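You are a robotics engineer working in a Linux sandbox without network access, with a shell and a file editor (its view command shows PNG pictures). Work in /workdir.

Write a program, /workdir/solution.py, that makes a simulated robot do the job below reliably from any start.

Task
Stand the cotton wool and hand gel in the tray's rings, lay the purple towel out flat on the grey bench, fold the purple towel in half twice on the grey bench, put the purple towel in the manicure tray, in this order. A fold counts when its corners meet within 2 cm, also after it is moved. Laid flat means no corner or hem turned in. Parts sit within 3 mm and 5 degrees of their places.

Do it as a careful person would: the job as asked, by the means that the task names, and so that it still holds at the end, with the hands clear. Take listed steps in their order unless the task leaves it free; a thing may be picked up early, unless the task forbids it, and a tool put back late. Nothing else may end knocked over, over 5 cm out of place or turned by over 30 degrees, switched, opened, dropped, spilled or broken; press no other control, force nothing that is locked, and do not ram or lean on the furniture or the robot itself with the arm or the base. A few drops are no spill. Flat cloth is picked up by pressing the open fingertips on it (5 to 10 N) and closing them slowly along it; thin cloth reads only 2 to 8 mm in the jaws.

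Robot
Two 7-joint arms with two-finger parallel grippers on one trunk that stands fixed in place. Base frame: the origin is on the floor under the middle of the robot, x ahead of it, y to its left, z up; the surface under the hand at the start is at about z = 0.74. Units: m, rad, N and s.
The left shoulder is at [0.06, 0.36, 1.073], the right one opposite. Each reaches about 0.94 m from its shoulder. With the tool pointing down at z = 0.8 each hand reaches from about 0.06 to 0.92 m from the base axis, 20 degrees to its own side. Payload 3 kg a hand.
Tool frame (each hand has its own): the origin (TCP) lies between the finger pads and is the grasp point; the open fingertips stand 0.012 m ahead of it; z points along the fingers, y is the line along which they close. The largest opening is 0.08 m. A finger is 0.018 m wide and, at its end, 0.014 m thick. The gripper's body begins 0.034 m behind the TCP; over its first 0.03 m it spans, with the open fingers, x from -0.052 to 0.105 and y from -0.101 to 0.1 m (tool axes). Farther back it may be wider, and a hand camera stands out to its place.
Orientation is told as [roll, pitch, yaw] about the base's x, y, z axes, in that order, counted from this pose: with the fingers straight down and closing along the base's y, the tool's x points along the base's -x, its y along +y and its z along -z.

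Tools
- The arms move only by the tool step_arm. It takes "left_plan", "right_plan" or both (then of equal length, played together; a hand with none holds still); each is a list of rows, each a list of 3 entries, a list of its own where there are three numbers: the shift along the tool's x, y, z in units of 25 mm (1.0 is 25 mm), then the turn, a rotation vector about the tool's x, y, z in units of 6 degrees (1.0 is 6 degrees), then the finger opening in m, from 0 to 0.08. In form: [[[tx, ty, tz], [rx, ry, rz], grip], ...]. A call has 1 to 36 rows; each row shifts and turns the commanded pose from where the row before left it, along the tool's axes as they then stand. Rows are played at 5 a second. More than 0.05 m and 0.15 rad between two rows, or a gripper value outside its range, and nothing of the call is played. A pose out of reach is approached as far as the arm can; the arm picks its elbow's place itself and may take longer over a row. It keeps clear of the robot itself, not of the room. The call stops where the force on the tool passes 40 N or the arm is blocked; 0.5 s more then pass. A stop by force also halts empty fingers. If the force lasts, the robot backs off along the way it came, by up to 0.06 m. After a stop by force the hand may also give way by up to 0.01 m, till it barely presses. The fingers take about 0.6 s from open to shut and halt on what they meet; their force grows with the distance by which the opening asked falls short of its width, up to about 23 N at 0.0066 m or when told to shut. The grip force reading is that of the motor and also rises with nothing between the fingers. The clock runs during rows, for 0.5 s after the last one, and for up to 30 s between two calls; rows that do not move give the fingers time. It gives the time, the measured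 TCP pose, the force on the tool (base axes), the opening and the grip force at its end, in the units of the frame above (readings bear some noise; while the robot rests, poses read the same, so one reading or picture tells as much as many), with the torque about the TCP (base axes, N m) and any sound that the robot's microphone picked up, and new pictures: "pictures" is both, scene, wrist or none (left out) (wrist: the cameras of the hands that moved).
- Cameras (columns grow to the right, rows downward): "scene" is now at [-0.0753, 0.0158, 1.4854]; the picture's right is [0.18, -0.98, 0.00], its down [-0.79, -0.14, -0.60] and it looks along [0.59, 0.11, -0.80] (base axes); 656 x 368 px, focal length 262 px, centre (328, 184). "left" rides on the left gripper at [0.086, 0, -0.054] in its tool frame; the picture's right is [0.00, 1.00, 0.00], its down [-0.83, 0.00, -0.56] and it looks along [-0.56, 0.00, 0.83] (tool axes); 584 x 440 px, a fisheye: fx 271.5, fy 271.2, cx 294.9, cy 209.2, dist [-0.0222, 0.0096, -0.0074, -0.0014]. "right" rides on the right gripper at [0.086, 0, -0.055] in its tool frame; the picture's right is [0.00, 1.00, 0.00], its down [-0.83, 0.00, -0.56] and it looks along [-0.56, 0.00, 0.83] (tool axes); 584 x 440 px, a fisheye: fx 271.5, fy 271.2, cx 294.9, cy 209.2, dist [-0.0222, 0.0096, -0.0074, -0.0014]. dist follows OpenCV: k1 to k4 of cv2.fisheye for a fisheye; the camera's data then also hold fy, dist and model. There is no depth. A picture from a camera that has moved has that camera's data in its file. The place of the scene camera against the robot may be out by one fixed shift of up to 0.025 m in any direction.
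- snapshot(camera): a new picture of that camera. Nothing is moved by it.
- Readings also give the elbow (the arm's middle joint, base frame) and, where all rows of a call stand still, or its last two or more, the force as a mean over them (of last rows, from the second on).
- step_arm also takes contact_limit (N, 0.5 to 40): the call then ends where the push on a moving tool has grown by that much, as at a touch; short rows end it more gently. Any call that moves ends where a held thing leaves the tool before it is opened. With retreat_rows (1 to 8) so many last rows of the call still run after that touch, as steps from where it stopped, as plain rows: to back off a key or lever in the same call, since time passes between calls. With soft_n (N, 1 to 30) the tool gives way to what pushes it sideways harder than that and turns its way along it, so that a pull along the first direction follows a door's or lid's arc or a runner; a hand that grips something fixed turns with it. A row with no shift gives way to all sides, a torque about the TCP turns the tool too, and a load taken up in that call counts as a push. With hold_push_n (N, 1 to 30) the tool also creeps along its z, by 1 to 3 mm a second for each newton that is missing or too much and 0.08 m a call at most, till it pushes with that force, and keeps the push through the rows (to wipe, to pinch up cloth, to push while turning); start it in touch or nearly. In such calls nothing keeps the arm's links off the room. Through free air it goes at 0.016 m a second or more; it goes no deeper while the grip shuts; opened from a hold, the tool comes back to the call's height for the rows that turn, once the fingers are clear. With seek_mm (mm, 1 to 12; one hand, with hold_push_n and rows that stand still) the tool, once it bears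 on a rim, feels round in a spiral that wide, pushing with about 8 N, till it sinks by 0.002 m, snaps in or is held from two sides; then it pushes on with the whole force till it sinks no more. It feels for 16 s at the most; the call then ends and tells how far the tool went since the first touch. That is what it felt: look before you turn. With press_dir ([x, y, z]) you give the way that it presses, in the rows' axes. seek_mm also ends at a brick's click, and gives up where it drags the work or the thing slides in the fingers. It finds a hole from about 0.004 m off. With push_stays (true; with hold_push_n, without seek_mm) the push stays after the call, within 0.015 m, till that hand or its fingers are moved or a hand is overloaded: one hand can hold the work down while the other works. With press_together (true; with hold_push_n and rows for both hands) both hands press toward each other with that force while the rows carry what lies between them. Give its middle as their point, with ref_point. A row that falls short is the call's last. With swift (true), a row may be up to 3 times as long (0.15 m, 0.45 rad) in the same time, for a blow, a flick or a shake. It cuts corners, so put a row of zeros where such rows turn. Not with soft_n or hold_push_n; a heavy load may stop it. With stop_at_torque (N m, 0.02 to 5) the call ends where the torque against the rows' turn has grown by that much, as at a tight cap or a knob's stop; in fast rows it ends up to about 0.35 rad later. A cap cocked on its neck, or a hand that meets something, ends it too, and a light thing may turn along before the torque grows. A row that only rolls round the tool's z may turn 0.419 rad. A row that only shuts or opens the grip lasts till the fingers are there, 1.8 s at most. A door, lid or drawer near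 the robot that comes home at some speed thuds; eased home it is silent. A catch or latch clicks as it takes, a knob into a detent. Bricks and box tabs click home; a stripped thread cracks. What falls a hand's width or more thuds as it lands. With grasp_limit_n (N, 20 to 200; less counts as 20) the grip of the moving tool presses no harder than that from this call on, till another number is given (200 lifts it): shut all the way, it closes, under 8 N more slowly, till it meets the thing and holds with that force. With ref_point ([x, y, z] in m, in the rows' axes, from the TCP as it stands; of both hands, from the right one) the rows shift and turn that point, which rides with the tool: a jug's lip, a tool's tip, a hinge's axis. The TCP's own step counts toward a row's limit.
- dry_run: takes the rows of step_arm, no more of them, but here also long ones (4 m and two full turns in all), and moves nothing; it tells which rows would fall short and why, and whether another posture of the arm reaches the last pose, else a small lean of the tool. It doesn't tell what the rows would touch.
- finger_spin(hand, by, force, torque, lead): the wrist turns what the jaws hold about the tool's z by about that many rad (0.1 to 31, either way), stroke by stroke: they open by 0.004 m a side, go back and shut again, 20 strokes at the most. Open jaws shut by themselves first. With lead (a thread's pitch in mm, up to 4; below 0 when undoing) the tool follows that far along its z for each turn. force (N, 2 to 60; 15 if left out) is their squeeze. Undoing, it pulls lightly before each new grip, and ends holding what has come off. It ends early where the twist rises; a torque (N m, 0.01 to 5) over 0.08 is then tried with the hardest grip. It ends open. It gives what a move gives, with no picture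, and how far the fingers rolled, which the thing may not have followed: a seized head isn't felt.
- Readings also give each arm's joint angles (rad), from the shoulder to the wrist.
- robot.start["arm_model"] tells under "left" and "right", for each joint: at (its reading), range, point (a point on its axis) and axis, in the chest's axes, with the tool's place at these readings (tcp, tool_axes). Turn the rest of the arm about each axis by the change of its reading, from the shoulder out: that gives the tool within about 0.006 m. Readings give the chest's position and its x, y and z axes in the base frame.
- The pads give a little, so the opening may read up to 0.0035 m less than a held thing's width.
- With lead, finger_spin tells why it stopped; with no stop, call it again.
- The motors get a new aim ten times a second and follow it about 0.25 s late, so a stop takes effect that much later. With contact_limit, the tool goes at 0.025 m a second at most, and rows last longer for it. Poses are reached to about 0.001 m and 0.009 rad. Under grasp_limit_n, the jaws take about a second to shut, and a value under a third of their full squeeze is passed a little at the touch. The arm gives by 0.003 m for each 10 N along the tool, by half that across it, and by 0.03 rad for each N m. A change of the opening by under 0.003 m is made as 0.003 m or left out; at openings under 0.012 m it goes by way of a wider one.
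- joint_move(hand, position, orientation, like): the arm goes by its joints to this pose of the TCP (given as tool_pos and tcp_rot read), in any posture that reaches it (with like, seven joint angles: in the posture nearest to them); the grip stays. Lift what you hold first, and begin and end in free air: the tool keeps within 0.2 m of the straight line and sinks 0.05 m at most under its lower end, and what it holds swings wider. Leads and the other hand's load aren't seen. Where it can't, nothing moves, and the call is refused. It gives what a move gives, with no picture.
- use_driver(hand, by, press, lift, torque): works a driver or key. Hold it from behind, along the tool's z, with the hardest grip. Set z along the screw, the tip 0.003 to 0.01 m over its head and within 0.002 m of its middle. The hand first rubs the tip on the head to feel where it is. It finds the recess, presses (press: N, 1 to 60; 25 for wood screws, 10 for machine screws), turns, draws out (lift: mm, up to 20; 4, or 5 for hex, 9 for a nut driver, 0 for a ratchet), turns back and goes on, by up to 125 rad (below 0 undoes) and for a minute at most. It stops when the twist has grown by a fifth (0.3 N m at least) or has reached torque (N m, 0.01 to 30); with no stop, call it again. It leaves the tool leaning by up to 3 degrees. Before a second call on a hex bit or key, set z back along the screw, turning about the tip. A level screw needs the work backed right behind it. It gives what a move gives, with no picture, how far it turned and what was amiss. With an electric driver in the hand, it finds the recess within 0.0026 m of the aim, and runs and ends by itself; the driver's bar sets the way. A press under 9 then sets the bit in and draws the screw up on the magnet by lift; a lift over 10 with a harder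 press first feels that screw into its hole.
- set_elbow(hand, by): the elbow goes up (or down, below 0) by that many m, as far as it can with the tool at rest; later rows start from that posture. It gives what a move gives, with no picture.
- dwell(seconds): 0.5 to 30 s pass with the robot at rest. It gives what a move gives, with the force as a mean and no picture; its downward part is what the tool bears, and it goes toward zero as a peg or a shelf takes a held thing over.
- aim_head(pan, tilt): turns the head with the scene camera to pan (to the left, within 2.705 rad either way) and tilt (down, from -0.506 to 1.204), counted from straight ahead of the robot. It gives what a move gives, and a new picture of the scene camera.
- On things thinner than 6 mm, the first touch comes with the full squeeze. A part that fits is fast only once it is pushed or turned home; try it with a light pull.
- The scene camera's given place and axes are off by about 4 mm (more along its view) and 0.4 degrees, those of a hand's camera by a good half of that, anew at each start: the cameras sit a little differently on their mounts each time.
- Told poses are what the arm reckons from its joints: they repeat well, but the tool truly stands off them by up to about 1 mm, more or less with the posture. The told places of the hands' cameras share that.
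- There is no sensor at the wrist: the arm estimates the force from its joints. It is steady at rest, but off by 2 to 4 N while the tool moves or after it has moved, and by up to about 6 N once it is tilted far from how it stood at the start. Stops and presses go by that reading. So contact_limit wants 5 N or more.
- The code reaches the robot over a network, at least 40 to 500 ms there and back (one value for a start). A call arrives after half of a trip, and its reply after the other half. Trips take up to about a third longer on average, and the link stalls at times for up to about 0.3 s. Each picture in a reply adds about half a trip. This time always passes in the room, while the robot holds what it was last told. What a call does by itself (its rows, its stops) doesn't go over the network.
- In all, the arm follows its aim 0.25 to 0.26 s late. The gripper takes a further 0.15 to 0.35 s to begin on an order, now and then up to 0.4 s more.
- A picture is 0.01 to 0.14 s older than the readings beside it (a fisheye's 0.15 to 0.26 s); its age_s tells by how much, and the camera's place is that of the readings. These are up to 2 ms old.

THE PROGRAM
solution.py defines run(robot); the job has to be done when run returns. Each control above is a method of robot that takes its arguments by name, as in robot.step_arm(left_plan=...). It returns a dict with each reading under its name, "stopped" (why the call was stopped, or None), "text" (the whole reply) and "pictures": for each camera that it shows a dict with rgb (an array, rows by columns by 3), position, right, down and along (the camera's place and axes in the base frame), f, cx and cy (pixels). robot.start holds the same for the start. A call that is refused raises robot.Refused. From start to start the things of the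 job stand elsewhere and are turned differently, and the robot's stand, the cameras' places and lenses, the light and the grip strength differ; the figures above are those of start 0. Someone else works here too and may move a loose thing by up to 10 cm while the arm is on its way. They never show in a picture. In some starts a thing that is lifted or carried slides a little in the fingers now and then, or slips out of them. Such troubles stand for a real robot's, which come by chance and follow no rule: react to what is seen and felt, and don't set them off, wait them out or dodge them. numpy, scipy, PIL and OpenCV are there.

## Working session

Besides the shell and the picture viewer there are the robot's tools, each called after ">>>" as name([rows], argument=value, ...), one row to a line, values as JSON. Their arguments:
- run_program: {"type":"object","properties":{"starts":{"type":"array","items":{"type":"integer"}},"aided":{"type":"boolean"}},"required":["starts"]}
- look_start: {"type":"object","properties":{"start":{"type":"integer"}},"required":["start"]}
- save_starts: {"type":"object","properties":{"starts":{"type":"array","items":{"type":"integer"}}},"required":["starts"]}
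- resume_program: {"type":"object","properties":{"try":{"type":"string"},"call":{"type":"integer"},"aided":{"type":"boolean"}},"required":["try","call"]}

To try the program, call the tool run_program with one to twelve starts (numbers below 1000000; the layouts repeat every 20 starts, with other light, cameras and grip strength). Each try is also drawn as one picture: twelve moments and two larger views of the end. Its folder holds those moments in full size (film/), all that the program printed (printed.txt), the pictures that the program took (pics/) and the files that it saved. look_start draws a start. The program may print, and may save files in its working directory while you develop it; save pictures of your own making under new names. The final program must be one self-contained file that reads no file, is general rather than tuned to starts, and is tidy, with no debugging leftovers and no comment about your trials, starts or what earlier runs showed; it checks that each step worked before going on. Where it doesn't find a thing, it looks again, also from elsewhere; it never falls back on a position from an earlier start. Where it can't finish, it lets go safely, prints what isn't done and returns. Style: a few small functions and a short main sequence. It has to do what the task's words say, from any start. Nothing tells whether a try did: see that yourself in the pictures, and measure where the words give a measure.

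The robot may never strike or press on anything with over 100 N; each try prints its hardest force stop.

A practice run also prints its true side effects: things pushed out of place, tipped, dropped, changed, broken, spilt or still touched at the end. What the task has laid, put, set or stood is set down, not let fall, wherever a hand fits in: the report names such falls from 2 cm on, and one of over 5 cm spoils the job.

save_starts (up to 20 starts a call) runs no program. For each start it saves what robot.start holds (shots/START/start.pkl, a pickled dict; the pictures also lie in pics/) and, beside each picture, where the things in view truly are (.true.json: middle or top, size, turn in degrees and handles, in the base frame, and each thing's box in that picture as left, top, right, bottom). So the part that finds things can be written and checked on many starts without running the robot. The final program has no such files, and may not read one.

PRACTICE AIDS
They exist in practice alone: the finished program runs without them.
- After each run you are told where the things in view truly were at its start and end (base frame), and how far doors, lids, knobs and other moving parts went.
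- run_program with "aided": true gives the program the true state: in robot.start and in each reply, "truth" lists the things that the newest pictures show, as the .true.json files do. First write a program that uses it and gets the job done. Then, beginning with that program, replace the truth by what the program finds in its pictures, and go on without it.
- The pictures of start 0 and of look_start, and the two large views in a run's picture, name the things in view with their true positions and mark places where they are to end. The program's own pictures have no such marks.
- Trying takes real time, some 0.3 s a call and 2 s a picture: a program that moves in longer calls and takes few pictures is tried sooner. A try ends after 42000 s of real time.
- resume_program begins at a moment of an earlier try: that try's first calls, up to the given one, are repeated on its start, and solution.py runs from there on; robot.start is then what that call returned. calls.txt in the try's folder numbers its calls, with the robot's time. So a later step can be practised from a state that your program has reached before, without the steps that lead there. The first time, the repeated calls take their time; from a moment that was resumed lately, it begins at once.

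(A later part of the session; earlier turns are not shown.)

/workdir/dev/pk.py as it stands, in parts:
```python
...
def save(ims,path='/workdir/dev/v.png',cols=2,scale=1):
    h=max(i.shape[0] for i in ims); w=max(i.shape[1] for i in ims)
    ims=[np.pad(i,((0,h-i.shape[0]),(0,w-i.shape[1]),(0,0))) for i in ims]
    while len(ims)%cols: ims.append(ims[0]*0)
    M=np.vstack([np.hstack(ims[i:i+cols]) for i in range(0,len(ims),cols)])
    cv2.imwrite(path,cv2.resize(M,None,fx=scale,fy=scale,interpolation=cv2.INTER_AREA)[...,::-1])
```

```bash
cd /workdir; for d in runs/040_*; do echo "== $d: $(wc -l < $d/calls.txt) calls"; cat $d/printed.txt | head -8; done; ls runs/040_start1004
```

```text
== runs/040_start1000: 101 calls
== runs/040_start1001: 77 calls
== runs/040_start1002: 83 calls
== runs/040_start1003: 76 calls
== runs/040_start1004: 107 calls
== runs/040_start1005: 92 calls
== runs/040_start1006: 77 calls
== runs/040_start1007: 77 calls
== runs/040_start1008: 77 calls
== runs/040_start1009: 84 calls
== runs/040_start1010: 75 calls
== runs/040_start1011: 76 calls
calls.txt
film
film.png
pics
printed.txt
solution.py
```

```bash
cd /workdir; cat dev/p5_towel.py dev/p6_main.py
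```

```text
# ---------------------------------------------------------------- the towel

ON_ONE_LAYER, ON_TWO_LAYERS, ON_FOUR_LAYERS = 0.0025, 0.0065, 0.0075  # heights at which fingertips press on the towel
ARC = np.radians([20, 50, 90, 125, 150, 168])


def towel_in(cam, near, z):
    seen = patches(cam, "purple", near, z)
    if not seen or area(seen[0]) < 0.008:
        raise Setback("the towel is not to be seen")
    return evenly(seen[0])


def look_at_towel(arms, near, z):
    """The towel's outline, from over its middle, with the fingers out of the way."""
    aim = near
    for offset in np.tile(VANTAGES[::-1], (2, 1)):
        hand = nearer_hand(aim)
        side = np.sign(MID_YAW[hand])
        cam = arms.look(hand, at(aim + 0.025 * side * Y, BENCH + 0.33), side * np.pi / 2)
        try:
            outline = towel_in(cam, aim, z)
            if distance(box(outline)[0], aim) < 0.035:
                return outline
            aim = box(outline)[0]
        except Setback:
            aim = near + offset
    raise Setback("the towel is not to be seen")


def look_at_stack(arms, near, way):
    """The folded towel's crease end, the way from there to its corners, and its size."""
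    cam = arms.look("left", at(near - 0.15 * way, BENCH + 0.225), heading(way), 0.0)
    middle, way, size = box(towel_in(cam, near, BENCH + 0.013), way)
    return middle - way * size[0] / 2, way, size


def free_lane(arms, tray, near):
    """The y at which to lay the towel out: between the tray and what stands to the towel's right."""
    cam = arms.look("right", at(near, BENCH + 0.38))
    left = tray.middle[1] - np.abs(tray.way[::-1]) @ TRAY_SIZE / 2
    others = [outline[:, 1].max() for outline in patches(cam, "vivid", near, BENCH, 0.45)
              if outline[:, 1].max() < near[1] - 0.1 and 0.3 < outline[:, 0].mean() < 0.85]
    return (left + max([left - 0.5, *others])) / 2 + 0.03


def pinch(arms, grips, span, least=0.0012):
    """Presses the open fingertips on the cloth, closes them slowly along it and checks that they hold some.

    A grip is the point at which the tips are to meet, the tool's axes, and the way in which one finger
    sweeps up to the other; with no such way, both close in alike.
    """
    def pose(hand, opening, rise=0.0):
        point, R, sweep = grips[hand]
        return point - sweep * opening / 2 - FINGERTIP * R[:, 2] + rise * UP, R, opening * (opening > 0.0141)

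    closing = [*np.linspace(span, 0.005, round(span / 0.01) + 2)[1:], 0.005, 0.005]
    arms.travel({hand: pose(hand, span, 0.03) for hand in grips})
    arms.move({hand: [pose(hand, span)] for hand in grips}, speed=0.05)
    for _ in range(3):  # a call ends if the cloth loses touch with a finger: close on from there
        rest = [opening for opening in closing if opening <= max(0.005, *map(arms.opening, grips))]
        if not arms.play({hand: [pose(hand, opening) for opening in rest] for hand in grips}, "left the tool"):
            break
    arms.play({hand: [pose(hand, 0.005, rise) for rise in (0.0015, 0.003, 0.003)] for hand in grips})
    if min(map(arms.opening, grips)) < least:
        raise Setback("the towel is not in the fingers")


def edge_grip(point, inward, near_yaw):
    """The grip that sweeps one layer's edge inward, up to that point."""
    return at(point, BENCH + ON_ONE_LAYER), jaws_along(inward, near_yaw), at(inward, 0)


def hem_corners(outline, favour):
    """The two corners, left one first, that look most like the ends of a short hem, at best on the favoured side."""
    def doubt(pair):
        run = (pair[1].index - pair[0].index) % len(outline) * 0.001
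        return abs(run - TOWEL_WIDTH) / 0.015 + sum(
            max(0, np.degrees(c.angle) - 88) / 4 + max(0, c.blunt - 0.003) / 0.001 - c.tip @ favour / 0.2 for c in pair)

    pairs = [pair for pair in permutations(corners_of(outline), 2) if abs(pair[0].tip[1] - pair[1].tip[1]) > 0.15]
    if not pairs:
        raise Setback("no hem of the towel is to be seen")
    first, second = min(pairs, key=doubt)
    ends = [(first.tip, first.fore, first.back), (second.tip, second.back, second.fore)]
    return sorted(ends, key=lambda end: -end[0][1])


def lay_flat(arms, corners, lane):
    """Lifts the towel by two corners till it hangs free, and lays it down taut, away from the robot."""
    grips = {}
    for hand, (tip, hem, side) in zip(HANDS, corners):
        inward = left_of(hem) * np.sign(left_of(hem) @ side)
        grips[hand] = edge_grip(tip + 0.016 * hem + 0.03 * inward, inward, MID_YAW[hand])
    pinch(arms, grips, 0.04)

    def together(way, half=0.119, **options):
        arms.move({hand: [reachable(hand, np.array([x, lane + y, z]), jaws_along(X, MID_YAW[hand]), X, 0.26)
                          for x, z in way] for hand, y in zip(HANDS, (half, -half))}, **options)

    together([(0.44, 0.88), (0.38, 1.05), (0.27, 1.2)], 0.113, speed=0.17, ease=5, rest=5)
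    together([(0.285, 1.175), (0.345, 1.13), (0.43, 1.08), (0.52, 1.0), (0.61, 0.88), (0.675, 0.79), (0.70, 0.77),
              (0.725, 0.765)], 0.117, speed=0.15, ease=3)
    arms.move({hand: [(None, None, 0.035)] for hand in HANDS})
    together([(0.76, 0.766), (0.775, 0.79), (0.72, 0.88)], speed=0.1)


def arc(start, end, z, squash):
    """Points on a flattened half circle from start over to end, so that the cloth stays slack."""
    middle, half = (start + end) / 2, (end - start) / 2
    return [at(middle - half * k * np.cos(a), z + np.linalg.norm(half) * k * np.sin(a)) for a, k in zip(ARC, squash)]


def fold_lengthwise(arms, outline):
    """Takes the two right corners over to the left ones, the left hand near and the right hand far."""
    tips = [corner.tip for corner in corners_of(outline)]
    near_left, near_right, far_right, far_left = (min(tips, key=lambda t: distance(t, p)) for p in rectangle(outline))
    along = unit(far_left + far_right - near_left - near_right)
    over = left_of(along)
    starts = {"left": near_right + 0.018 * along + 0.042 * over, "right": far_right - 0.018 * along + 0.042 * over}
    ends = {"left": near_left + 0.028 * along - 0.048 * over, "right": far_left - 0.012 * along - 0.036 * over}
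    grips = {"left": edge_grip(starts["left"], over, 0), "right": edge_grip(starts["right"], over, np.pi)}

    def pose(hand, p, grip=None):
        return *reachable(hand, p, grips[hand][1], along, 0.24), grip

    arms.move({"left": [([0.38, near_right[1] + 0.3, 0.9], axes(-0.5)), (at(starts["left"], CLEAR), grips["left"][1])],
               "right": [(at(starts["right"], 0.9), axes(2.4)), (at(starts["right"], CLEAR), grips["right"][1])]})
    pinch(arms, grips, 0.052)
    arms.move({hand: [pose(hand, p) for p in arc(starts[hand], end, 0.76, (0.97, 0.92, 0.9, 0.94, 0.98, 1))]
               + [pose(hand, at(end, 0.767))] for hand, end in ends.items()}, speed=0.12, ease=2)
    arms.play({hand: [pose(hand, at(end + over * (opening - 0.004) / 2, 0.767), opening)
                      for opening in (0.016, 0.028, 0.04, 0.05, 0.05, 0.05)] for hand, end in ends.items()})
    brush = [(0.023, 0.773, 0.05), (0.068, 0.773, 0.03), (0.072, 0.8, 0.03), (0.02, 0.88, 0.03)]
    arms.move({hand: [pose(hand, at(end + s * over, z), grip) for s, z, grip in brush] for hand, end in ends.items()},
              speed=0.08)


def fold_across(arms, outline):
    """Takes the strip's near end over to its far end."""
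    _, near_crease, far_crease, _ = rectangle(outline)
    along = unit(far_crease - near_crease)
    line = near_crease + 0.075 * left_of(along)
    ahead, aside = ((outline - line) @ way for way in (along, left_of(along)))
    edge = line + ahead[np.abs(aside) < 0.01].min() * along
    start, end = edge + 0.04 * along, edge + (TOWEL_LENGTH - 0.049) * along
    hand = nearer_hand(end)
    R = jaws_along(along, MID_YAW[hand])
    pinch(arms, {hand: (at(start, BENCH + ON_TWO_LAYERS), leaned(R, along, 0.1), at(along, 0.1))}, 0.048, 0.005)
    way = zip([*arc(start, end, 0.765, (0.95, 0.87, 0.88, 0.94, 0.98, 1)), at(end, 0.778)],
              (0.1, 0.08, 0.04, 0, 0, 0, 0))
    arms.move({hand: [reachable(hand, p, leaned(R, along, lean), X, 0.24) for p, lean in way]}, speed=0.14, ease=2)
    arms.move({hand: [(at(end + 0.012 * along, 0.778), R, 0.04)]}, speed=0.02, rest=1)
    brush = [(0.07, 0.778), (0.082, 0.803), (0.02, 0.9)]
    arms.move({hand: [reachable(hand, at(end + s * along, z), R, X) for s, z in brush]}, speed=0.08)


def slide_stack(arms, crease, way, tray, goal, outward):
    """Presses on the folded towel beside the tray and slides it, turning it first, till its crease end lies at goal."""
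    hold = next((s for s in np.arange(0.05, 0.18, 0.01) if not tray.covers(crease + s * way, 0.025)), 0.18)

    def pose(crease, way, z=0.767):
        return reachable("left", at(crease + hold * way, z), axes(heading(way)), way, 0.26)

    arms.travel({"left": (*pose(crease, way, 0.81), OPEN)})
    arms.move({"left": [pose(crease, way)]}, speed=0.06)
    if way @ outward < 0.8:
        arms.move({"left": [pose(crease, outward)]}, speed=0.1, ease=3)
        way = outward
    out = outward * max(0.0, (goal - crease) @ outward)
    arms.move({"left": [pose(crease + 0.8 * out, unit(way + outward)), pose(0.7 * (crease + out) + 0.3 * goal, outward),
                        pose(goal, outward)]}, speed=0.1, ease=2)
    arms.move({"left": [pose(goal, outward, 0.82)]}, speed=0.1)


def draw_in(arms, crease, way, tray, outward):
    """Pleats all four layers near the crease end, draws the towel over the rim into the well and smooths it."""
    well, yaw = tray.place(WELL_PLACE) + 0.005 * left_of(outward), -np.pi / 2 - tray.way[0]
    point = crease + 0.066 * way + 0.005 * left_of(way)
    pinch(arms, {"left": (at(point, tray.floor_at(point) + ON_FOUR_LAYERS), jaws_along(way, yaw), 0)}, OPEN, 0.012)

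    def pose(s, z, grip=None):
        return *reachable("left", at(well + s * outward, z), jaws_along(outward, yaw), outward), grip

    start = (point - well) @ outward
    way_in = [(start - 0.008, 0.8), (start - 0.03, 0.825), (-0.01, 0.812), (-0.04, 0.8), (-0.025, 0.78), (-0.02, 0.769)]
    arms.move({"left": [pose(*mark) for mark in way_in]}, speed=0.07, ease=2)
    openings = [*np.linspace(0.018, OPEN, 9)[1:], OPEN, OPEN]
    arms.play({"left": [pose(-0.011 - opening / 2, 0.769, opening) for opening in openings]})
    arms.move({"left": [pose(-0.053, 0.81), pose(-0.05, 0.9)]}, speed=0.08)


def stow(arms, near, tray):
    """Slides the folded towel to the end of the tray's well and draws it in."""
    way = X
    for _ in range(8):
        try:
            tray = survey(arms, tray.middle)[0]
            outward = left_of(tray.way) * np.sign(left_of(tray.way) @ (X - Y))
            goal = tray.place(WELL_PLACE) + (TRAY_SIZE[1] / 2 + 0.022) * outward
            crease, way, size = look_at_stack(arms, near, way)
            near = crease + way * size[0] / 2
            if tray.covers(near, 0) and tray.covers(crease + way * size[0], 0.01):
                return size
            if tray.covers(crease + 0.13 * way, 0) or distance(crease, goal) < 0.015 and way @ outward > 0.99:
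                draw_in(arms, crease, way, tray, outward)
                near = tray.place(WELL_PLACE)
            else:
                slide_stack(arms, crease, way, tray, goal, outward)
                near, way = goal + 0.11 * outward, outward
        except Setback:
            let_go(arms)
            near = box(look_at_towel(arms, near, BENCH + 0.013))[0]
    raise Setback("the towel could not be drawn into the tray")


def lies_as(outline, length, width, slack):
    """Whether the outline is a sharp-cornered rectangle of that size, with its length pointing away from the robot."""
    _, along, size = box(outline)
    if along @ X < 0.95 or np.abs(size - [length, width]).max() > 2 * slack:
        return False
    corners = rectangle(outline)
    sides = np.linalg.norm(corners - np.roll(corners, 1, axis=0), axis=1)
    blunt = max(np.linalg.norm(outline - corner, axis=1).min() for corner in corners)
    return np.abs(sides - [length, width] * 2).max() < slack and blunt < 0.7 * slack


# ---------------------------------------------------------------- the job

def fold_towel(arms, tray):
    """Does the step that the towel's shape calls for, till it lies folded twice. Gives its middle."""
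    near = rough_place(arms, "right", "purple")
    lane, stage = free_lane(arms, tray, near), 0
    shapes = [(TOWEL_LENGTH, TOWEL_WIDTH, 0.013), (TOWEL_LENGTH, TOWEL_WIDTH / 2, 0.03),
              (TOWEL_LENGTH / 2, TOWEL_WIDTH / 2, 0.04)]
    for attempt in range(10):
        try:
            outline = look_at_towel(arms, near, BENCH + 0.004 + 0.003 * max(0, stage - 1))
            while stage and not lies_as(outline, *shapes[stage - 1]):
                stage -= 1
            near = box(outline)[0]
            if stage == 0:
                lay_flat(arms, hem_corners(outline, X if attempt % 2 else -X), lane)
                near = np.array([0.54, lane])
            elif stage == 1:
                fold_lengthwise(arms, outline)
                near = near + TOWEL_WIDTH / 4 * Y
            elif stage == 2:
                fold_across(arms, outline)
                near = near + TOWEL_LENGTH / 4 * X
            else:
                return near
            stage += 1
        except Setback:
            let_go(arms)
    raise Setback("the towel did not come to lie as it should")


def run(robot):
    arms = Arms(robot)
    left = ["stand the things in their rings", "lay out and fold the towel", "put the towel in the tray"]
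    try:
        tray = stand_things(arms)
        left.pop(0)
        near = fold_towel(arms, tray)
        left.pop(0)
        if np.any(stow(arms, near, tray) > [0.29, 0.18]):
            raise Setback("the towel has come unfolded")
        arms.travel({})
    except (Setback, robot.Refused) as why:
        print(f"Not done: {'; '.join(left)} ({why})")
        with suppress(Setback, robot.Refused):
            let_go(arms)
```

View /workdir/runs/040_start1004/film.png

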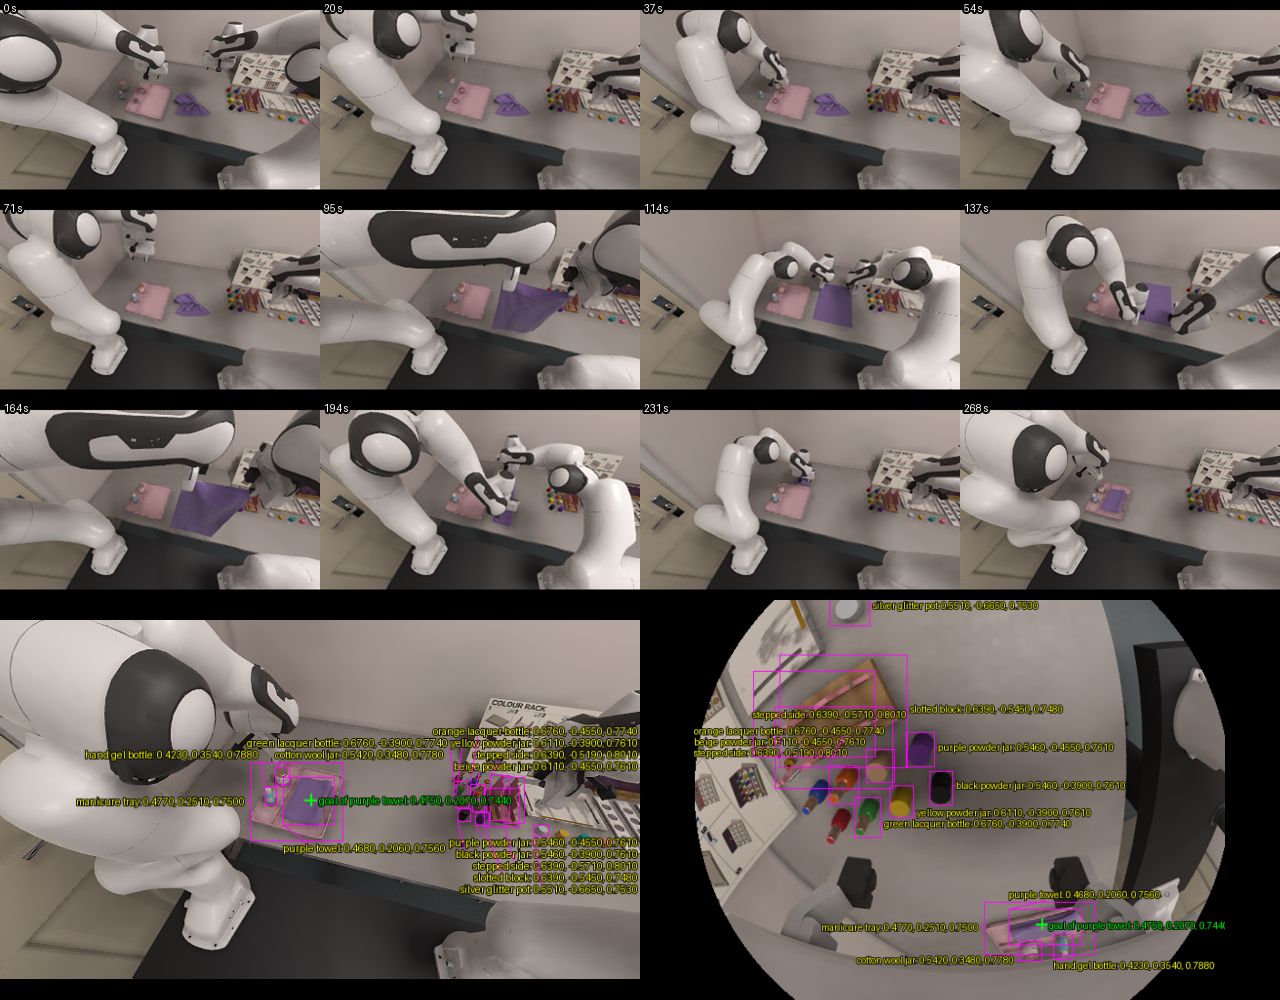

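```bash
cd /workdir; cut -c1-130 runs/040_start1004/calls.txt | head -110
```

```text
1 2.9 s step_arm
2 5.5 s step_arm
3 7.5 s step_arm
4 12.3 s step_arm
5 13.8 s step_arm
6 14.8 s step_arm
7 19.6 s step_arm
8 22.1 s step_arm
9 24.1 s step_arm
10 25.9 s step_arm
11 29.5 s step_arm
12 31.5 s step_arm
13 32.8 s step_arm
14 34.0 s step_arm
15 35.2 s step_arm
16 36.5 s step_arm
17 37.8 s step_arm
18 39.8 s step_arm
19 41.6 s step_arm
20 43.8 s step_arm
21 46.1 s step_arm
22 48.1 s step_arm
23 50.6 s step_arm
24 52.4 s step_arm
25 54.0 s step_arm
26 57.7 s step_arm
27 60.1 s step_arm
28 61.4 s step_arm
29 62.6 s step_arm
30 63.9 s step_arm
31 65.2 s step_arm
32 67.2 s step_arm
33 69.0 s step_arm
34 71.5 s step_arm
35 73.8 s step_arm
36 77.5 s step_arm
37 81.2 s step_arm
38 84.4 s step_arm
39 85.6 s step_arm
40 88.1 s step_arm
41 89.3 s step_arm
42 95.0 s step_arm
43 100.5 s step_arm
44 101.7 s step_arm
45 104.2 s step_arm
46 107.2 s step_arm
47 110.6 s step_arm
48 112.0 s step_arm
49 114.0 s step_arm
50 115.2 s step_arm
51 121.6 s step_arm
52 127.1 s step_arm
53 128.3 s step_arm
54 130.7 s step_arm
55 133.8 s step_arm
56 136.8 s step_arm
57 138.1 s step_arm
58 140.1 s step_arm
59 141.3 s step_arm
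60 142.1 s step_arm
61 145.2 s step_arm
62 147.3 s step_arm
63 149.9 s step_arm
64 153.2 s step_arm
65 154.6 s step_arm
66 156.6 s step_arm
67 157.8 s step_arm
68 164.3 s step_arm
69 169.7 s step_arm
70 170.9 s step_arm
71 173.4 s step_arm
72 176.6 s step_arm
73 180.5 s step_arm
74 181.8 s step_arm
75 183.0 s step_arm
76 185.2 s step_arm
77 186.4 s step_arm
78 189.7 s step_arm
79 191.5 s step_arm
80 194.3 s step_arm
81 198.4 s step_arm
82 201.0 s step_arm
83 202.4 s step_arm
84 204.6 s step_arm
85 205.8 s step_arm
86 210.2 s step_arm
87 211.8 s step_arm
88 215.1 s step_arm
89 217.0 s step_arm
90 220.7 s step_arm
91 223.8 s step_arm
92 225.2 s step_arm
93 226.6 s step_arm
94 230.8 s step_arm
95 232.2 s step_arm
96 234.8 s step_arm
97 237.3 s step_arm
98 240.9 s step_arm
99 242.3 s step_arm
100 247.4 s step_arm
101 248.6 s step_arm
102 254.8 s step_arm
103 257.5 s step_arm
104 259.9 s step_arm
105 264.1 s step_arm
106 266.6 s step_arm
107 268.4 s step_arm
```

```bash
cd /workdir; ls runs/040_start1004/pics | tr '\n' ' '; echo; ls runs/040_start1000/pics | tr '\n' ' '; echo;  ls runs/040_start1005/pics | tr '\n' ' '; echo; ls runs/040_start1009/pics | tr '\n' ' '; echo; ls runs/040_start1002/pics | tr '\n' ' '; cat dev/mk.sh; cat dev/wrap.py
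```

```text
000_left.json 000_left.png 000_right.json 000_right.png 000_scene.json 000_scene.png 001_left.json 001_left.png 001_right.json 001_right.png 002_left.json 002_left.png 002_right.json 002_right.png 004_left.json 004_left.png 004_right.json 004_right.png 005_left.json 005_left.png 005_right.json 005_right.png 009_left.json 009_left.png 009_right.json 009_right.png 011_left.json 011_left.png 011_right.json 011_right.png 012_left.json 012_left.png 012_right.json 012_right.png 013_left.json 013_left.png 013_right.json 013_right.png 016_left.json 016_left.png 018_left.json 018_left.png 019_left.json 019_left.png 020_left.json 020_left.png 021_left.json 021_left.png 023_left.json 023_left.png 027_left.json 027_left.png 027_right.json 027_right.png 028_left.json 028_left.png 028_right.json 028_right.png 029_left.json 029_left.png 029_right.json 029_right.png 031_left.json 031_left.png 031_right.json 031_right.png 032_left.json 032_left.png 032_right.json 032_right.png 033_left.json 033_left.png 033_right.json 033_right.png 036_left.json 036_left.png 038_left.json 038_left.png 039_left.json 039_left.png 040_left.json 040_left.png 041_left.json 041_left.png 045_left.json 045_left.png 045_right.json 045_right.png 047_left.json 047_left.png 047_right.json 047_right.png 048_left.json 048_left.png 048_right.json 048_right.png 050_left.json 050_left.png 050_right.json 050_right.png 062_left.json 062_left.png 062_right.json 062_right.png 075_left.json 075_left.png 075_right.json 075_right.png 085_left.json 085_left.png 085_right.json 085_right.png 097_left.json 097_left.png 097_right.json 097_right.png 108_left.json 108_left.png 108_right.json 108_right.png 117_left.json 117_left.png 117_right.json 117_right.png 119_left.json 119_left.png 119_right.json 119_right.png 120_left.json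 120_left.png 120_right.json 120_right.png 126_left.json 126_left.png 126_right.json 126_right.png 127_left.json 127_left.png 127_right.json 127_right.png 136_left.json 136_left.png 136_right.json 136_right.png 138_left.json 138_left.png 138_right.json 138_right.png 
000_left.json 000_left.png 000_right.json 000_right.png 000_scene.json 000_scene.png 001_left.json 001_left.png 001_right.json 001_right.png 002_left.json 002_left.png 002_right.json 002_right.png 004_left.json 004_left.png 004_right.json 004_right.png 005_left.json 005_left.png 005_right.json 005_right.png 008_left.json 008_left.png 010_left.json 010_left.png 011_left.json 011_left.png 012_left.json 012_left.png 013_left.json 013_left.png 015_left.json 015_left.png 021_left.json 021_left.png 021_right.json 021_right.png 023_left.json 023_left.png 023_right.json 023_right.png 024_left.json 024_left.png 024_right.json 024_right.png 025_left.json 025_left.png 025_right.json 025_right.png 028_left.json 028_left.png 030_left.json 030_left.png 031_left.json 031_left.png 032_left.json 032_left.png 033_left.json 033_left.png 035_left.json 035_left.png 036_left.json 036_left.png 037_left.json 037_left.png 041_left.json 041_left.png 041_right.json 041_right.png 043_left.json 043_left.png 043_right.json 043_right.png 044_left.json 044_left.png 044_right.json 044_right.png 045_left.json 045_left.png 045_right.json 045_right.png 047_left.json 047_left.png 047_right.json 047_right.png 048_left.json 048_left.png 048_right.json 048_right.png 051_left.json 051_left.png 053_left.json 053_left.png 054_left.json 054_left.png 055_left.json 055_left.png 056_left.json 056_left.png 058_left.json 058_left.png 059_left.json 059_left.png 060_left.json 060_left.png 061_left.json 061_left.png 063_left.json 063_left.png 064_left.json 064_left.png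 068_left.json 068_left.png 068_right.json 068_right.png 069_left.json 069_left.png 069_right.json 069_right.png 070_left.json 070_left.png 070_right.json 070_right.png 072_left.json 072_left.png 072_right.json 072_right.png 084_left.json 084_left.png 084_right.json 084_right.png 095_left.json 095_left.png 095_right.json 095_right.png 105_left.json 105_left.png 105_right.json 105_right.png 106_left.json 106_left.png 106_right.json 106_right.png 108_left.json 108_left.png 108_right.json 108_right.png 115_left.json 115_left.png 115_right.json 115_right.png 116_left.json 116_left.png 116_right.json 116_right.png 128_left.json 128_left.png 128_right.json 128_right.png 129_left.json 129_left.png 129_right.json 129_right.png 
000_left.json 000_left.png 000_right.json 000_right.png 000_scene.json 000_scene.png 001_left.json 001_left.png 001_right.json 001_right.png 002_left.json 002_left.png 002_right.json 002_right.png 004_left.json 004_left.png 004_right.json 004_right.png 005_left.json 005_left.png 005_right.json 005_right.png 008_left.json 008_left.png 010_left.json 010_left.png 011_left.json 011_left.png 012_left.json 012_left.png 013_left.json 013_left.png 015_left.json 015_left.png 016_left.json 016_left.png 017_left.json 017_left.png 018_left.json 018_left.png 020_left.json 020_left.png 023_left.json 023_left.png 023_right.json 023_right.png 025_left.json 025_left.png 025_right.json 025_right.png 026_left.json 026_left.png 026_right.json 026_right.png 027_left.json 027_left.png 027_right.json 027_right.png 029_left.json 029_left.png 029_right.json 029_right.png 030_left.json 030_left.png 030_right.json 030_right.png 033_left.json 033_left.png 034_left.json 034_left.png 035_left.json 035_left.png 036_left.json 036_left.png 038_left.json 038_left.png 039_left.json 039_left.png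 040_left.json 040_left.png 041_left.json 041_left.png 045_left.json 045_left.png 045_right.json 045_right.png 047_left.json 047_left.png 047_right.json 047_right.png 048_left.json 048_left.png 048_right.json 048_right.png 050_left.json 050_left.png 050_right.json 050_right.png 062_left.json 062_left.png 062_right.json 062_right.png 075_left.json 075_left.png 075_right.json 075_right.png 086_left.json 086_left.png 086_right.json 086_right.png 096_left.json 096_left.png 096_right.json 096_right.png 097_left.json 097_left.png 097_right.json 097_right.png 099_left.json 099_left.png 099_right.json 099_right.png 106_left.json 106_left.png 106_right.json 106_right.png 107_left.json 107_left.png 107_right.json 107_right.png 117_left.json 117_left.png 117_right.json 117_right.png 118_left.json 118_left.png 118_right.json 118_right.png 
000_left.json 000_left.png 000_right.json 000_right.png 000_scene.json 000_scene.png 001_left.json 001_left.png 001_right.json 001_right.png 002_left.json 002_left.png 002_right.json 002_right.png 004_left.json 004_left.png 004_right.json 004_right.png 005_left.json 005_left.png 005_right.json 005_right.png 008_left.json 008_left.png 010_left.json 010_left.png 011_left.json 011_left.png 012_left.json 012_left.png 013_left.json 013_left.png 017_left.json 017_left.png 017_right.json 017_right.png 019_left.json 019_left.png 019_right.json 019_right.png 020_left.json 020_left.png 020_right.json 020_right.png 021_left.json 021_left.png 021_right.json 021_right.png 023_left.json 023_left.png 023_right.json 023_right.png 024_left.json 024_left.png 024_right.json 024_right.png 027_left.json 027_left.png 028_left.json 028_left.png 029_left.json 029_left.png 031_left.json 031_left.png 032_left.json 032_left.png 033_left.json 033_left.png 037_left.json 037_left.png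 037_right.json 037_right.png 038_left.json 038_left.png 038_right.json 038_right.png 040_left.json 040_left.png 040_right.json 040_right.png 041_left.json 041_left.png 041_right.json 041_right.png 054_left.json 054_left.png 054_right.json 054_right.png 067_left.json 067_left.png 067_right.json 067_right.png 079_left.json 079_left.png 079_right.json 079_right.png 089_left.json 089_left.png 089_right.json 089_right.png 090_left.json 090_left.png 090_right.json 090_right.png 092_left.json 092_left.png 092_right.json 092_right.png 098_left.json 098_left.png 098_right.json 098_right.png 099_left.json 099_left.png 099_right.json 099_right.png 109_left.json 109_left.png 109_right.json 109_right.png 110_left.json 110_left.png 110_right.json 110_right.png 
000_left.json 000_left.png 000_right.json 000_right.png 000_scene.json 000_scene.png 001_left.json 001_left.png 001_right.json 001_right.png 002_left.json 002_left.png 002_right.json 002_right.png 004_left.json 004_left.png 004_right.json 004_right.png 005_left.json 005_left.png 005_right.json 005_right.png 008_left.json 008_left.png 010_left.json 010_left.png 011_left.json 011_left.png 012_left.json 012_left.png 013_left.json 013_left.png 015_left.json 015_left.png 016_left.json 016_left.png 020_left.json 020_left.png 020_right.json 020_right.png 022_left.json 022_left.png 022_right.json 022_right.png 023_left.json 023_left.png 023_right.json 023_right.png 024_left.json 024_left.png 024_right.json 024_right.png 026_left.json 026_left.png 026_right.json 026_right.png 027_left.json 027_left.png 027_right.json 027_right.png 030_left.json 030_left.png 032_left.json 032_left.png 033_left.json 033_left.png 034_left.json 034_left.png 035_left.json 035_left.png 037_left.json 037_left.png 038_left.json 038_left.png 039_left.json 039_left.png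 040_left.json 040_left.png 042_left.json 042_left.png 043_left.json 043_left.png 047_left.json 047_left.png 047_right.json 047_right.png 049_left.json 049_left.png 049_right.json 049_right.png 050_left.json 050_left.png 050_right.json 050_right.png 052_left.json 052_left.png 052_right.json 052_right.png 065_left.json 065_left.png 065_right.json 065_right.png 077_left.json 077_left.png 077_right.json 077_right.png 088_left.json 088_left.png 088_right.json 088_right.png 089_left.json 089_left.png 089_right.json 089_right.png 090_left.json 090_left.png 090_right.json 090_right.png 098_left.json 098_left.png 098_right.json 098_right.png 099_left.json 099_left.png 099_right.json 099_right.png 110_left.json 110_left.png 110_right.json 110_right.png 111_left.json 111_left.png 111_right.json 111_right.png cd /workdir; cat dev/p1_geo.py dev/p2_arms.py dev/p3_see.py dev/p4_stand.py dev/p5_towel.py dev/p6_main.py > dev/clean.py
if [ "$1" = clean ]; then cp dev/clean.py solution.py; else cat dev/clean.py dev/wrap.py $1 > solution.py; fi; python3 -m py_compile solution.py && wc -l solution.py


# ======== practice only: logging wrapper ========
import pickle as _pk, sys as _sys, time as _time, traceback as _tb
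_LOG = open("log.txt", "w"); _SHOTS = []; _S = {}
def _mm(v): return " ".join("%d" % round(x * 1000) for x in np.ravel(v))
def _log(*a): print(*a, file=_LOG); _LOG.flush()
def _true(name, key="centre"):
    for t in _S["now"].get("truth", []):
        if t["name"] == name and key in t: return t
def _chain():
    f, names = _sys._getframe(2), []
    while f:
        if f.f_code.co_name in _WATCH + ["look_at_towel", "free_lane", "survey", "look_down"]: names.append(f.f_code.co_name)
        f = f.f_back
    return names[0] if names else "?"
class _Robot:
    def __init__(s, r): s.r, s.start, s.Refused, s.n = r, r.start, r.Refused, 0; _S["now"] = r.start
    def __getattr__(s, name):
        def call(**kw):
            s.n += 1; now = _S["now"] = getattr(s.r, name)(**kw); _S["n"] = s.n; who = _chain()
            if now.get("stopped"): _log("  STOP", s.n, who, now["stopped"].split(";")[0].split("): ")[-1][:60])
            if "out of reach" in now["text"]: _log("  REACH", s.n, who, [l[:160] for l in now["text"].split("\n") if "out of reach" in l], now["left_joint angles"], now["right_joint angles"])
            if _S.get("in") == "fold_across" and _true("purple towel"):
                h = min(HANDS, key=lambda h: now[h + "_tool_pos"][2]); K = np.array(_true("purple towel")["own_corners"]) - now[h + "_tool_pos"]
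                if now[h + "_tool_pos"][2] < 0.785 or s.n == _S.get("f2", 0) + 1: _S["f2"] = s.n * (now[h + "_tool_pos"][2] < 0.785); _log("  F2", h[0], "x", _mm(now[h + "_tool_pos"][0]), "o", _mm(now[h + "_opening"] * 10), "c0", _mm(K[0]), "c1", _mm(K[1]), "c2", _mm(K[2, :2]))
            if kw.get("pictures"):
                _SHOTS.append(("%d %s" % (s.n, who), now["pictures"], now.get("truth"), {k: v for k, v in now.items() if k.startswith(("left", "right"))}))
                _pk.dump(_SHOTS[-1], _S.setdefault("f", open("shots.pk", "wb")) if "f" not in _S else _S["f"]); _S["f"].flush()
            return now
        return call
def _towel():
    t = _true("purple towel")
    if not t: return "?"
    K = np.array(t["own_corners"]); D = np.linalg.norm(K[:, None, :2] - K[None, :, :2], axis=2)
    return "open %.2f top %d z %s d01 %d d23 %d d03 %d d12 %d MAX %d" % (t["lies_open"], t["top_z"] * 1000 - 740, _mm(K[:, 2] - 0.74), *(1000 * D[[0, 2, 0, 1], [1, 3, 3, 2]]), D.max() * 1000) + " | " + _mm(K[0, :2]) + " rel " + ", ".join(_mm(k[:2] - K[0, :2]) for k in K[1:])
def _things():
    return " ".join("%s(%s t%s)" % (n[:3], _mm(t["centre"]), t["tilt"]) for n in ("cotton wool jar", "hand gel bottle", "manicure tray") for t in [_true(n)] if t)
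def _note(name, args, out):
    A = args[0]
    if name in ("lay_flat", "fold_lengthwise", "fold_across", "slide_stack", "draw_in"): return _towel()
    if name == "lying_in":
        t = _true("cotton wool jar" if args[1] is JAR else "hand gel bottle")
        return "deg %.0f err %s" % (np.degrees(heading(out[1])), _mm(out[0] + out[1] * args[1].height / 2 - t["centre"][:2]) if t else "?")
    if name == "scoop": return None
    if name == "pinch": return "o " + _mm([A.opening(h) * 10 for h in args[1]])
    if name == "expect_cloth": return None if len(args[1]) > 1 else "o " + _mm([A.opening(h) * 10 for h in args[1]])
    if name == "look_at_stack": return "%s deg %.0f size %s" % (_mm(out[0]), np.degrees(heading(out[1])), _mm(out[2]))
    if name == "free_lane": return _mm(out) + " mounts " + " / ".join(_mm(m * 10) for m in A.mount.values())
    if name == "lies_as":
        t, k = _true("purple towel"), rectangle(args[0]); _, along, size = box(args[0])
        err = ", ".join(_mm(c - min(np.array(t["own_corners"])[:, :2], key=lambda q: distance(q, c))) for c in k) if t else ""
        return "%s size %s deg %.0f blunt %s err %s" % (out, _mm(size), np.degrees(heading(along)), _mm([np.linalg.norm(args[0] - c, axis=1).min() for c in k]), err)
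    if name == "take": return "o %.1f yaw %.0f" % (A.opening("left") * 1000, np.degrees(split_yaw("left", A.rot("left"))[0]))
    if name == "carry": return "n %d slid %s" % (len(args[2]), _mm(out - args[1].hold))
    if name == "seat": return "at " + _mm(A.pos("left") - args[1] - args[2] * UP)
    if name in ("stand_things", "let_go", "set_upright"): return _things()
    return ""
_WATCH = ["stand_things", "set_upright", "lying_in", "take", "carry", "seat", "let_go", "free_lane", "lay_flat", "fold_lengthwise", "fold_across", "slide_stack", "draw_in", "pinch", "look_at_stack", "lies_as"]
def _watch(name, f):
    def g(*args, **kw):
        if name != "pinch": _S["in"] = name
        try: out = f(*args, **kw)
        except Setback as e:
            _log(" ", _S.get("n"), name, "SETBACK", str(e)[:70]); raise
        if name != "pinch": _S["in"] = None
        note = _note(name, args, out)
        if note is not None: _log(_S.get("n"), "%ds" % _S["now"]["t"], name, note)
        return out
    return g
for _n in _WATCH: globals()[_n] = _watch(_n, globals()[_n])
_run = run
def run(robot):
    try: _run(_Robot(robot))
    except Exception: _log(_tb.format_exc())
    _log("END", "%ds" % _S["now"]["t"], _things(), _towel())
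```

```bash
cd /workdir; python3 - <<'E'
from PIL import Image, ImageDraw
import os
d='runs/040_start1004/pics/'
ns=['050','062','075','085','097','108','117','119']
W=Image.new('RGB',(584*4//2*1+584*2,440*2))
W=Image.new('RGB',(438*4,330*2))
for i,n in enumerate(ns):
    best=None
    import numpy as np
    for h in ('left','right'):
        im=Image.open(d+n+'_'+h+'.png').convert('RGB'); a=np.array(im).astype(int)
        s=((a[...,2]>a[...,1]+20)&(a[...,0]>a[...,1]+5))[100:330,150:440].sum()
        if best is None or s>best[0]: best=(s,im,h)
    im=best[1].resize((438,330)); ImageDraw.Draw(im).text((5,5),n+best[2],fill='yellow')
    W.paste(im,(438*(i%4),330*(i//4)))
W.save('pics/m1004.png')
E
```

```text
(no output)
```

View /workdir/pics/m1004.png

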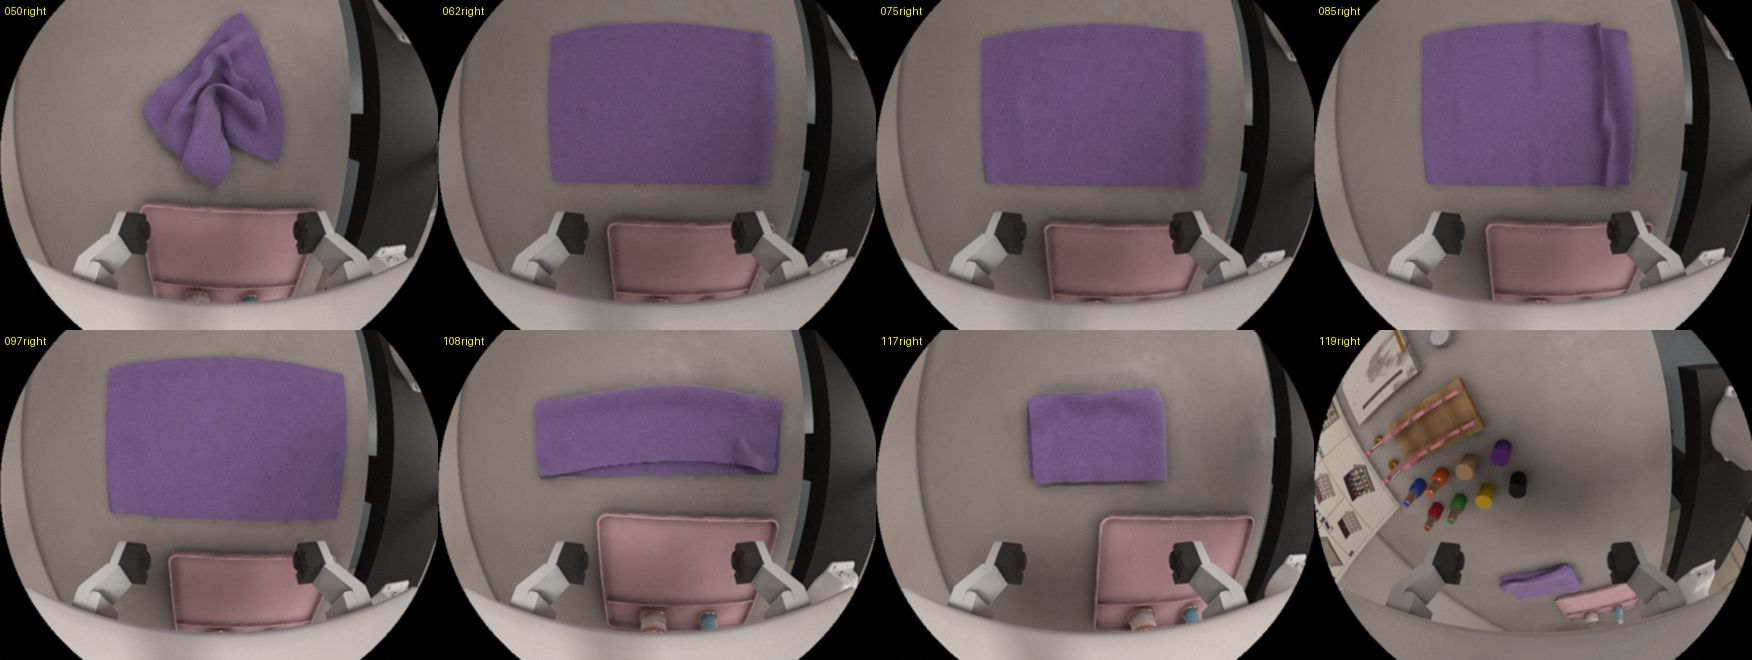

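```bash
cd /workdir; cat dev/t51.py | head -50; for r in 029 030 031 032 033 034 035 036 037 038 039; do echo -n "$r: "; ls -d runs/${r}_* | wc -l; done; grep -h -E "fold_lengthwise|fold_across|END" runs/039_start332/log.txt | cut -c1-220 | head
```

```text
import sys,glob,re,numpy as np
def corners(l): return np.array([[0,0]]+[list(map(int,x.split())) for x in l.split('rel ')[1].split(',')])
def rot(v,deg): a=np.radians(deg); return v@np.array([[np.cos(a),-np.sin(a)],[np.sin(a),np.cos(a)]])
for run in sys.argv[1:]:
  out=[]
  for d in sorted(glob.glob(f'/workdir/runs/{run}_*')):
    f1=None
    for l in open(d+'/log.txt'):
        if 'lies_as True' in l: deg=int(re.search(r'deg (-?\d+)',l).group(1))
        m=re.search(r'(pinch|expect_cloth) o (\d+)$',l.strip())
        if m: o=int(m.group(2))
        if 'fold_lengthwise open' in l: K=rot(corners(l),deg); f1=K[1]
        if 'fold_across open' in l and f1 is not None:
            K=rot(corners(l),deg); D=np.linalg.norm(K[:,None]-K[None],axis=2).max()
            out.append((o,'%d:n%d,t%s,c1c2 %d/%d,M%d'%(o,-f1[0],l.split()[6],*(K[1]-K[2]),D)))
  print(run,' | '.join(x for _,x in sorted(out)))
029: 12
030: 12
031: 12
032: 9
033: 12
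034: 1
035: 1
036: 1
037: 1
038: 12
039: 12
20 53s fold_lengthwise open 0.53 top 21 z 9 4 3 21 d01 15 d23 6 d03 417 d12 434 MAX 434 | 319 25 rel -13 9, 421 2, 417 -3
```

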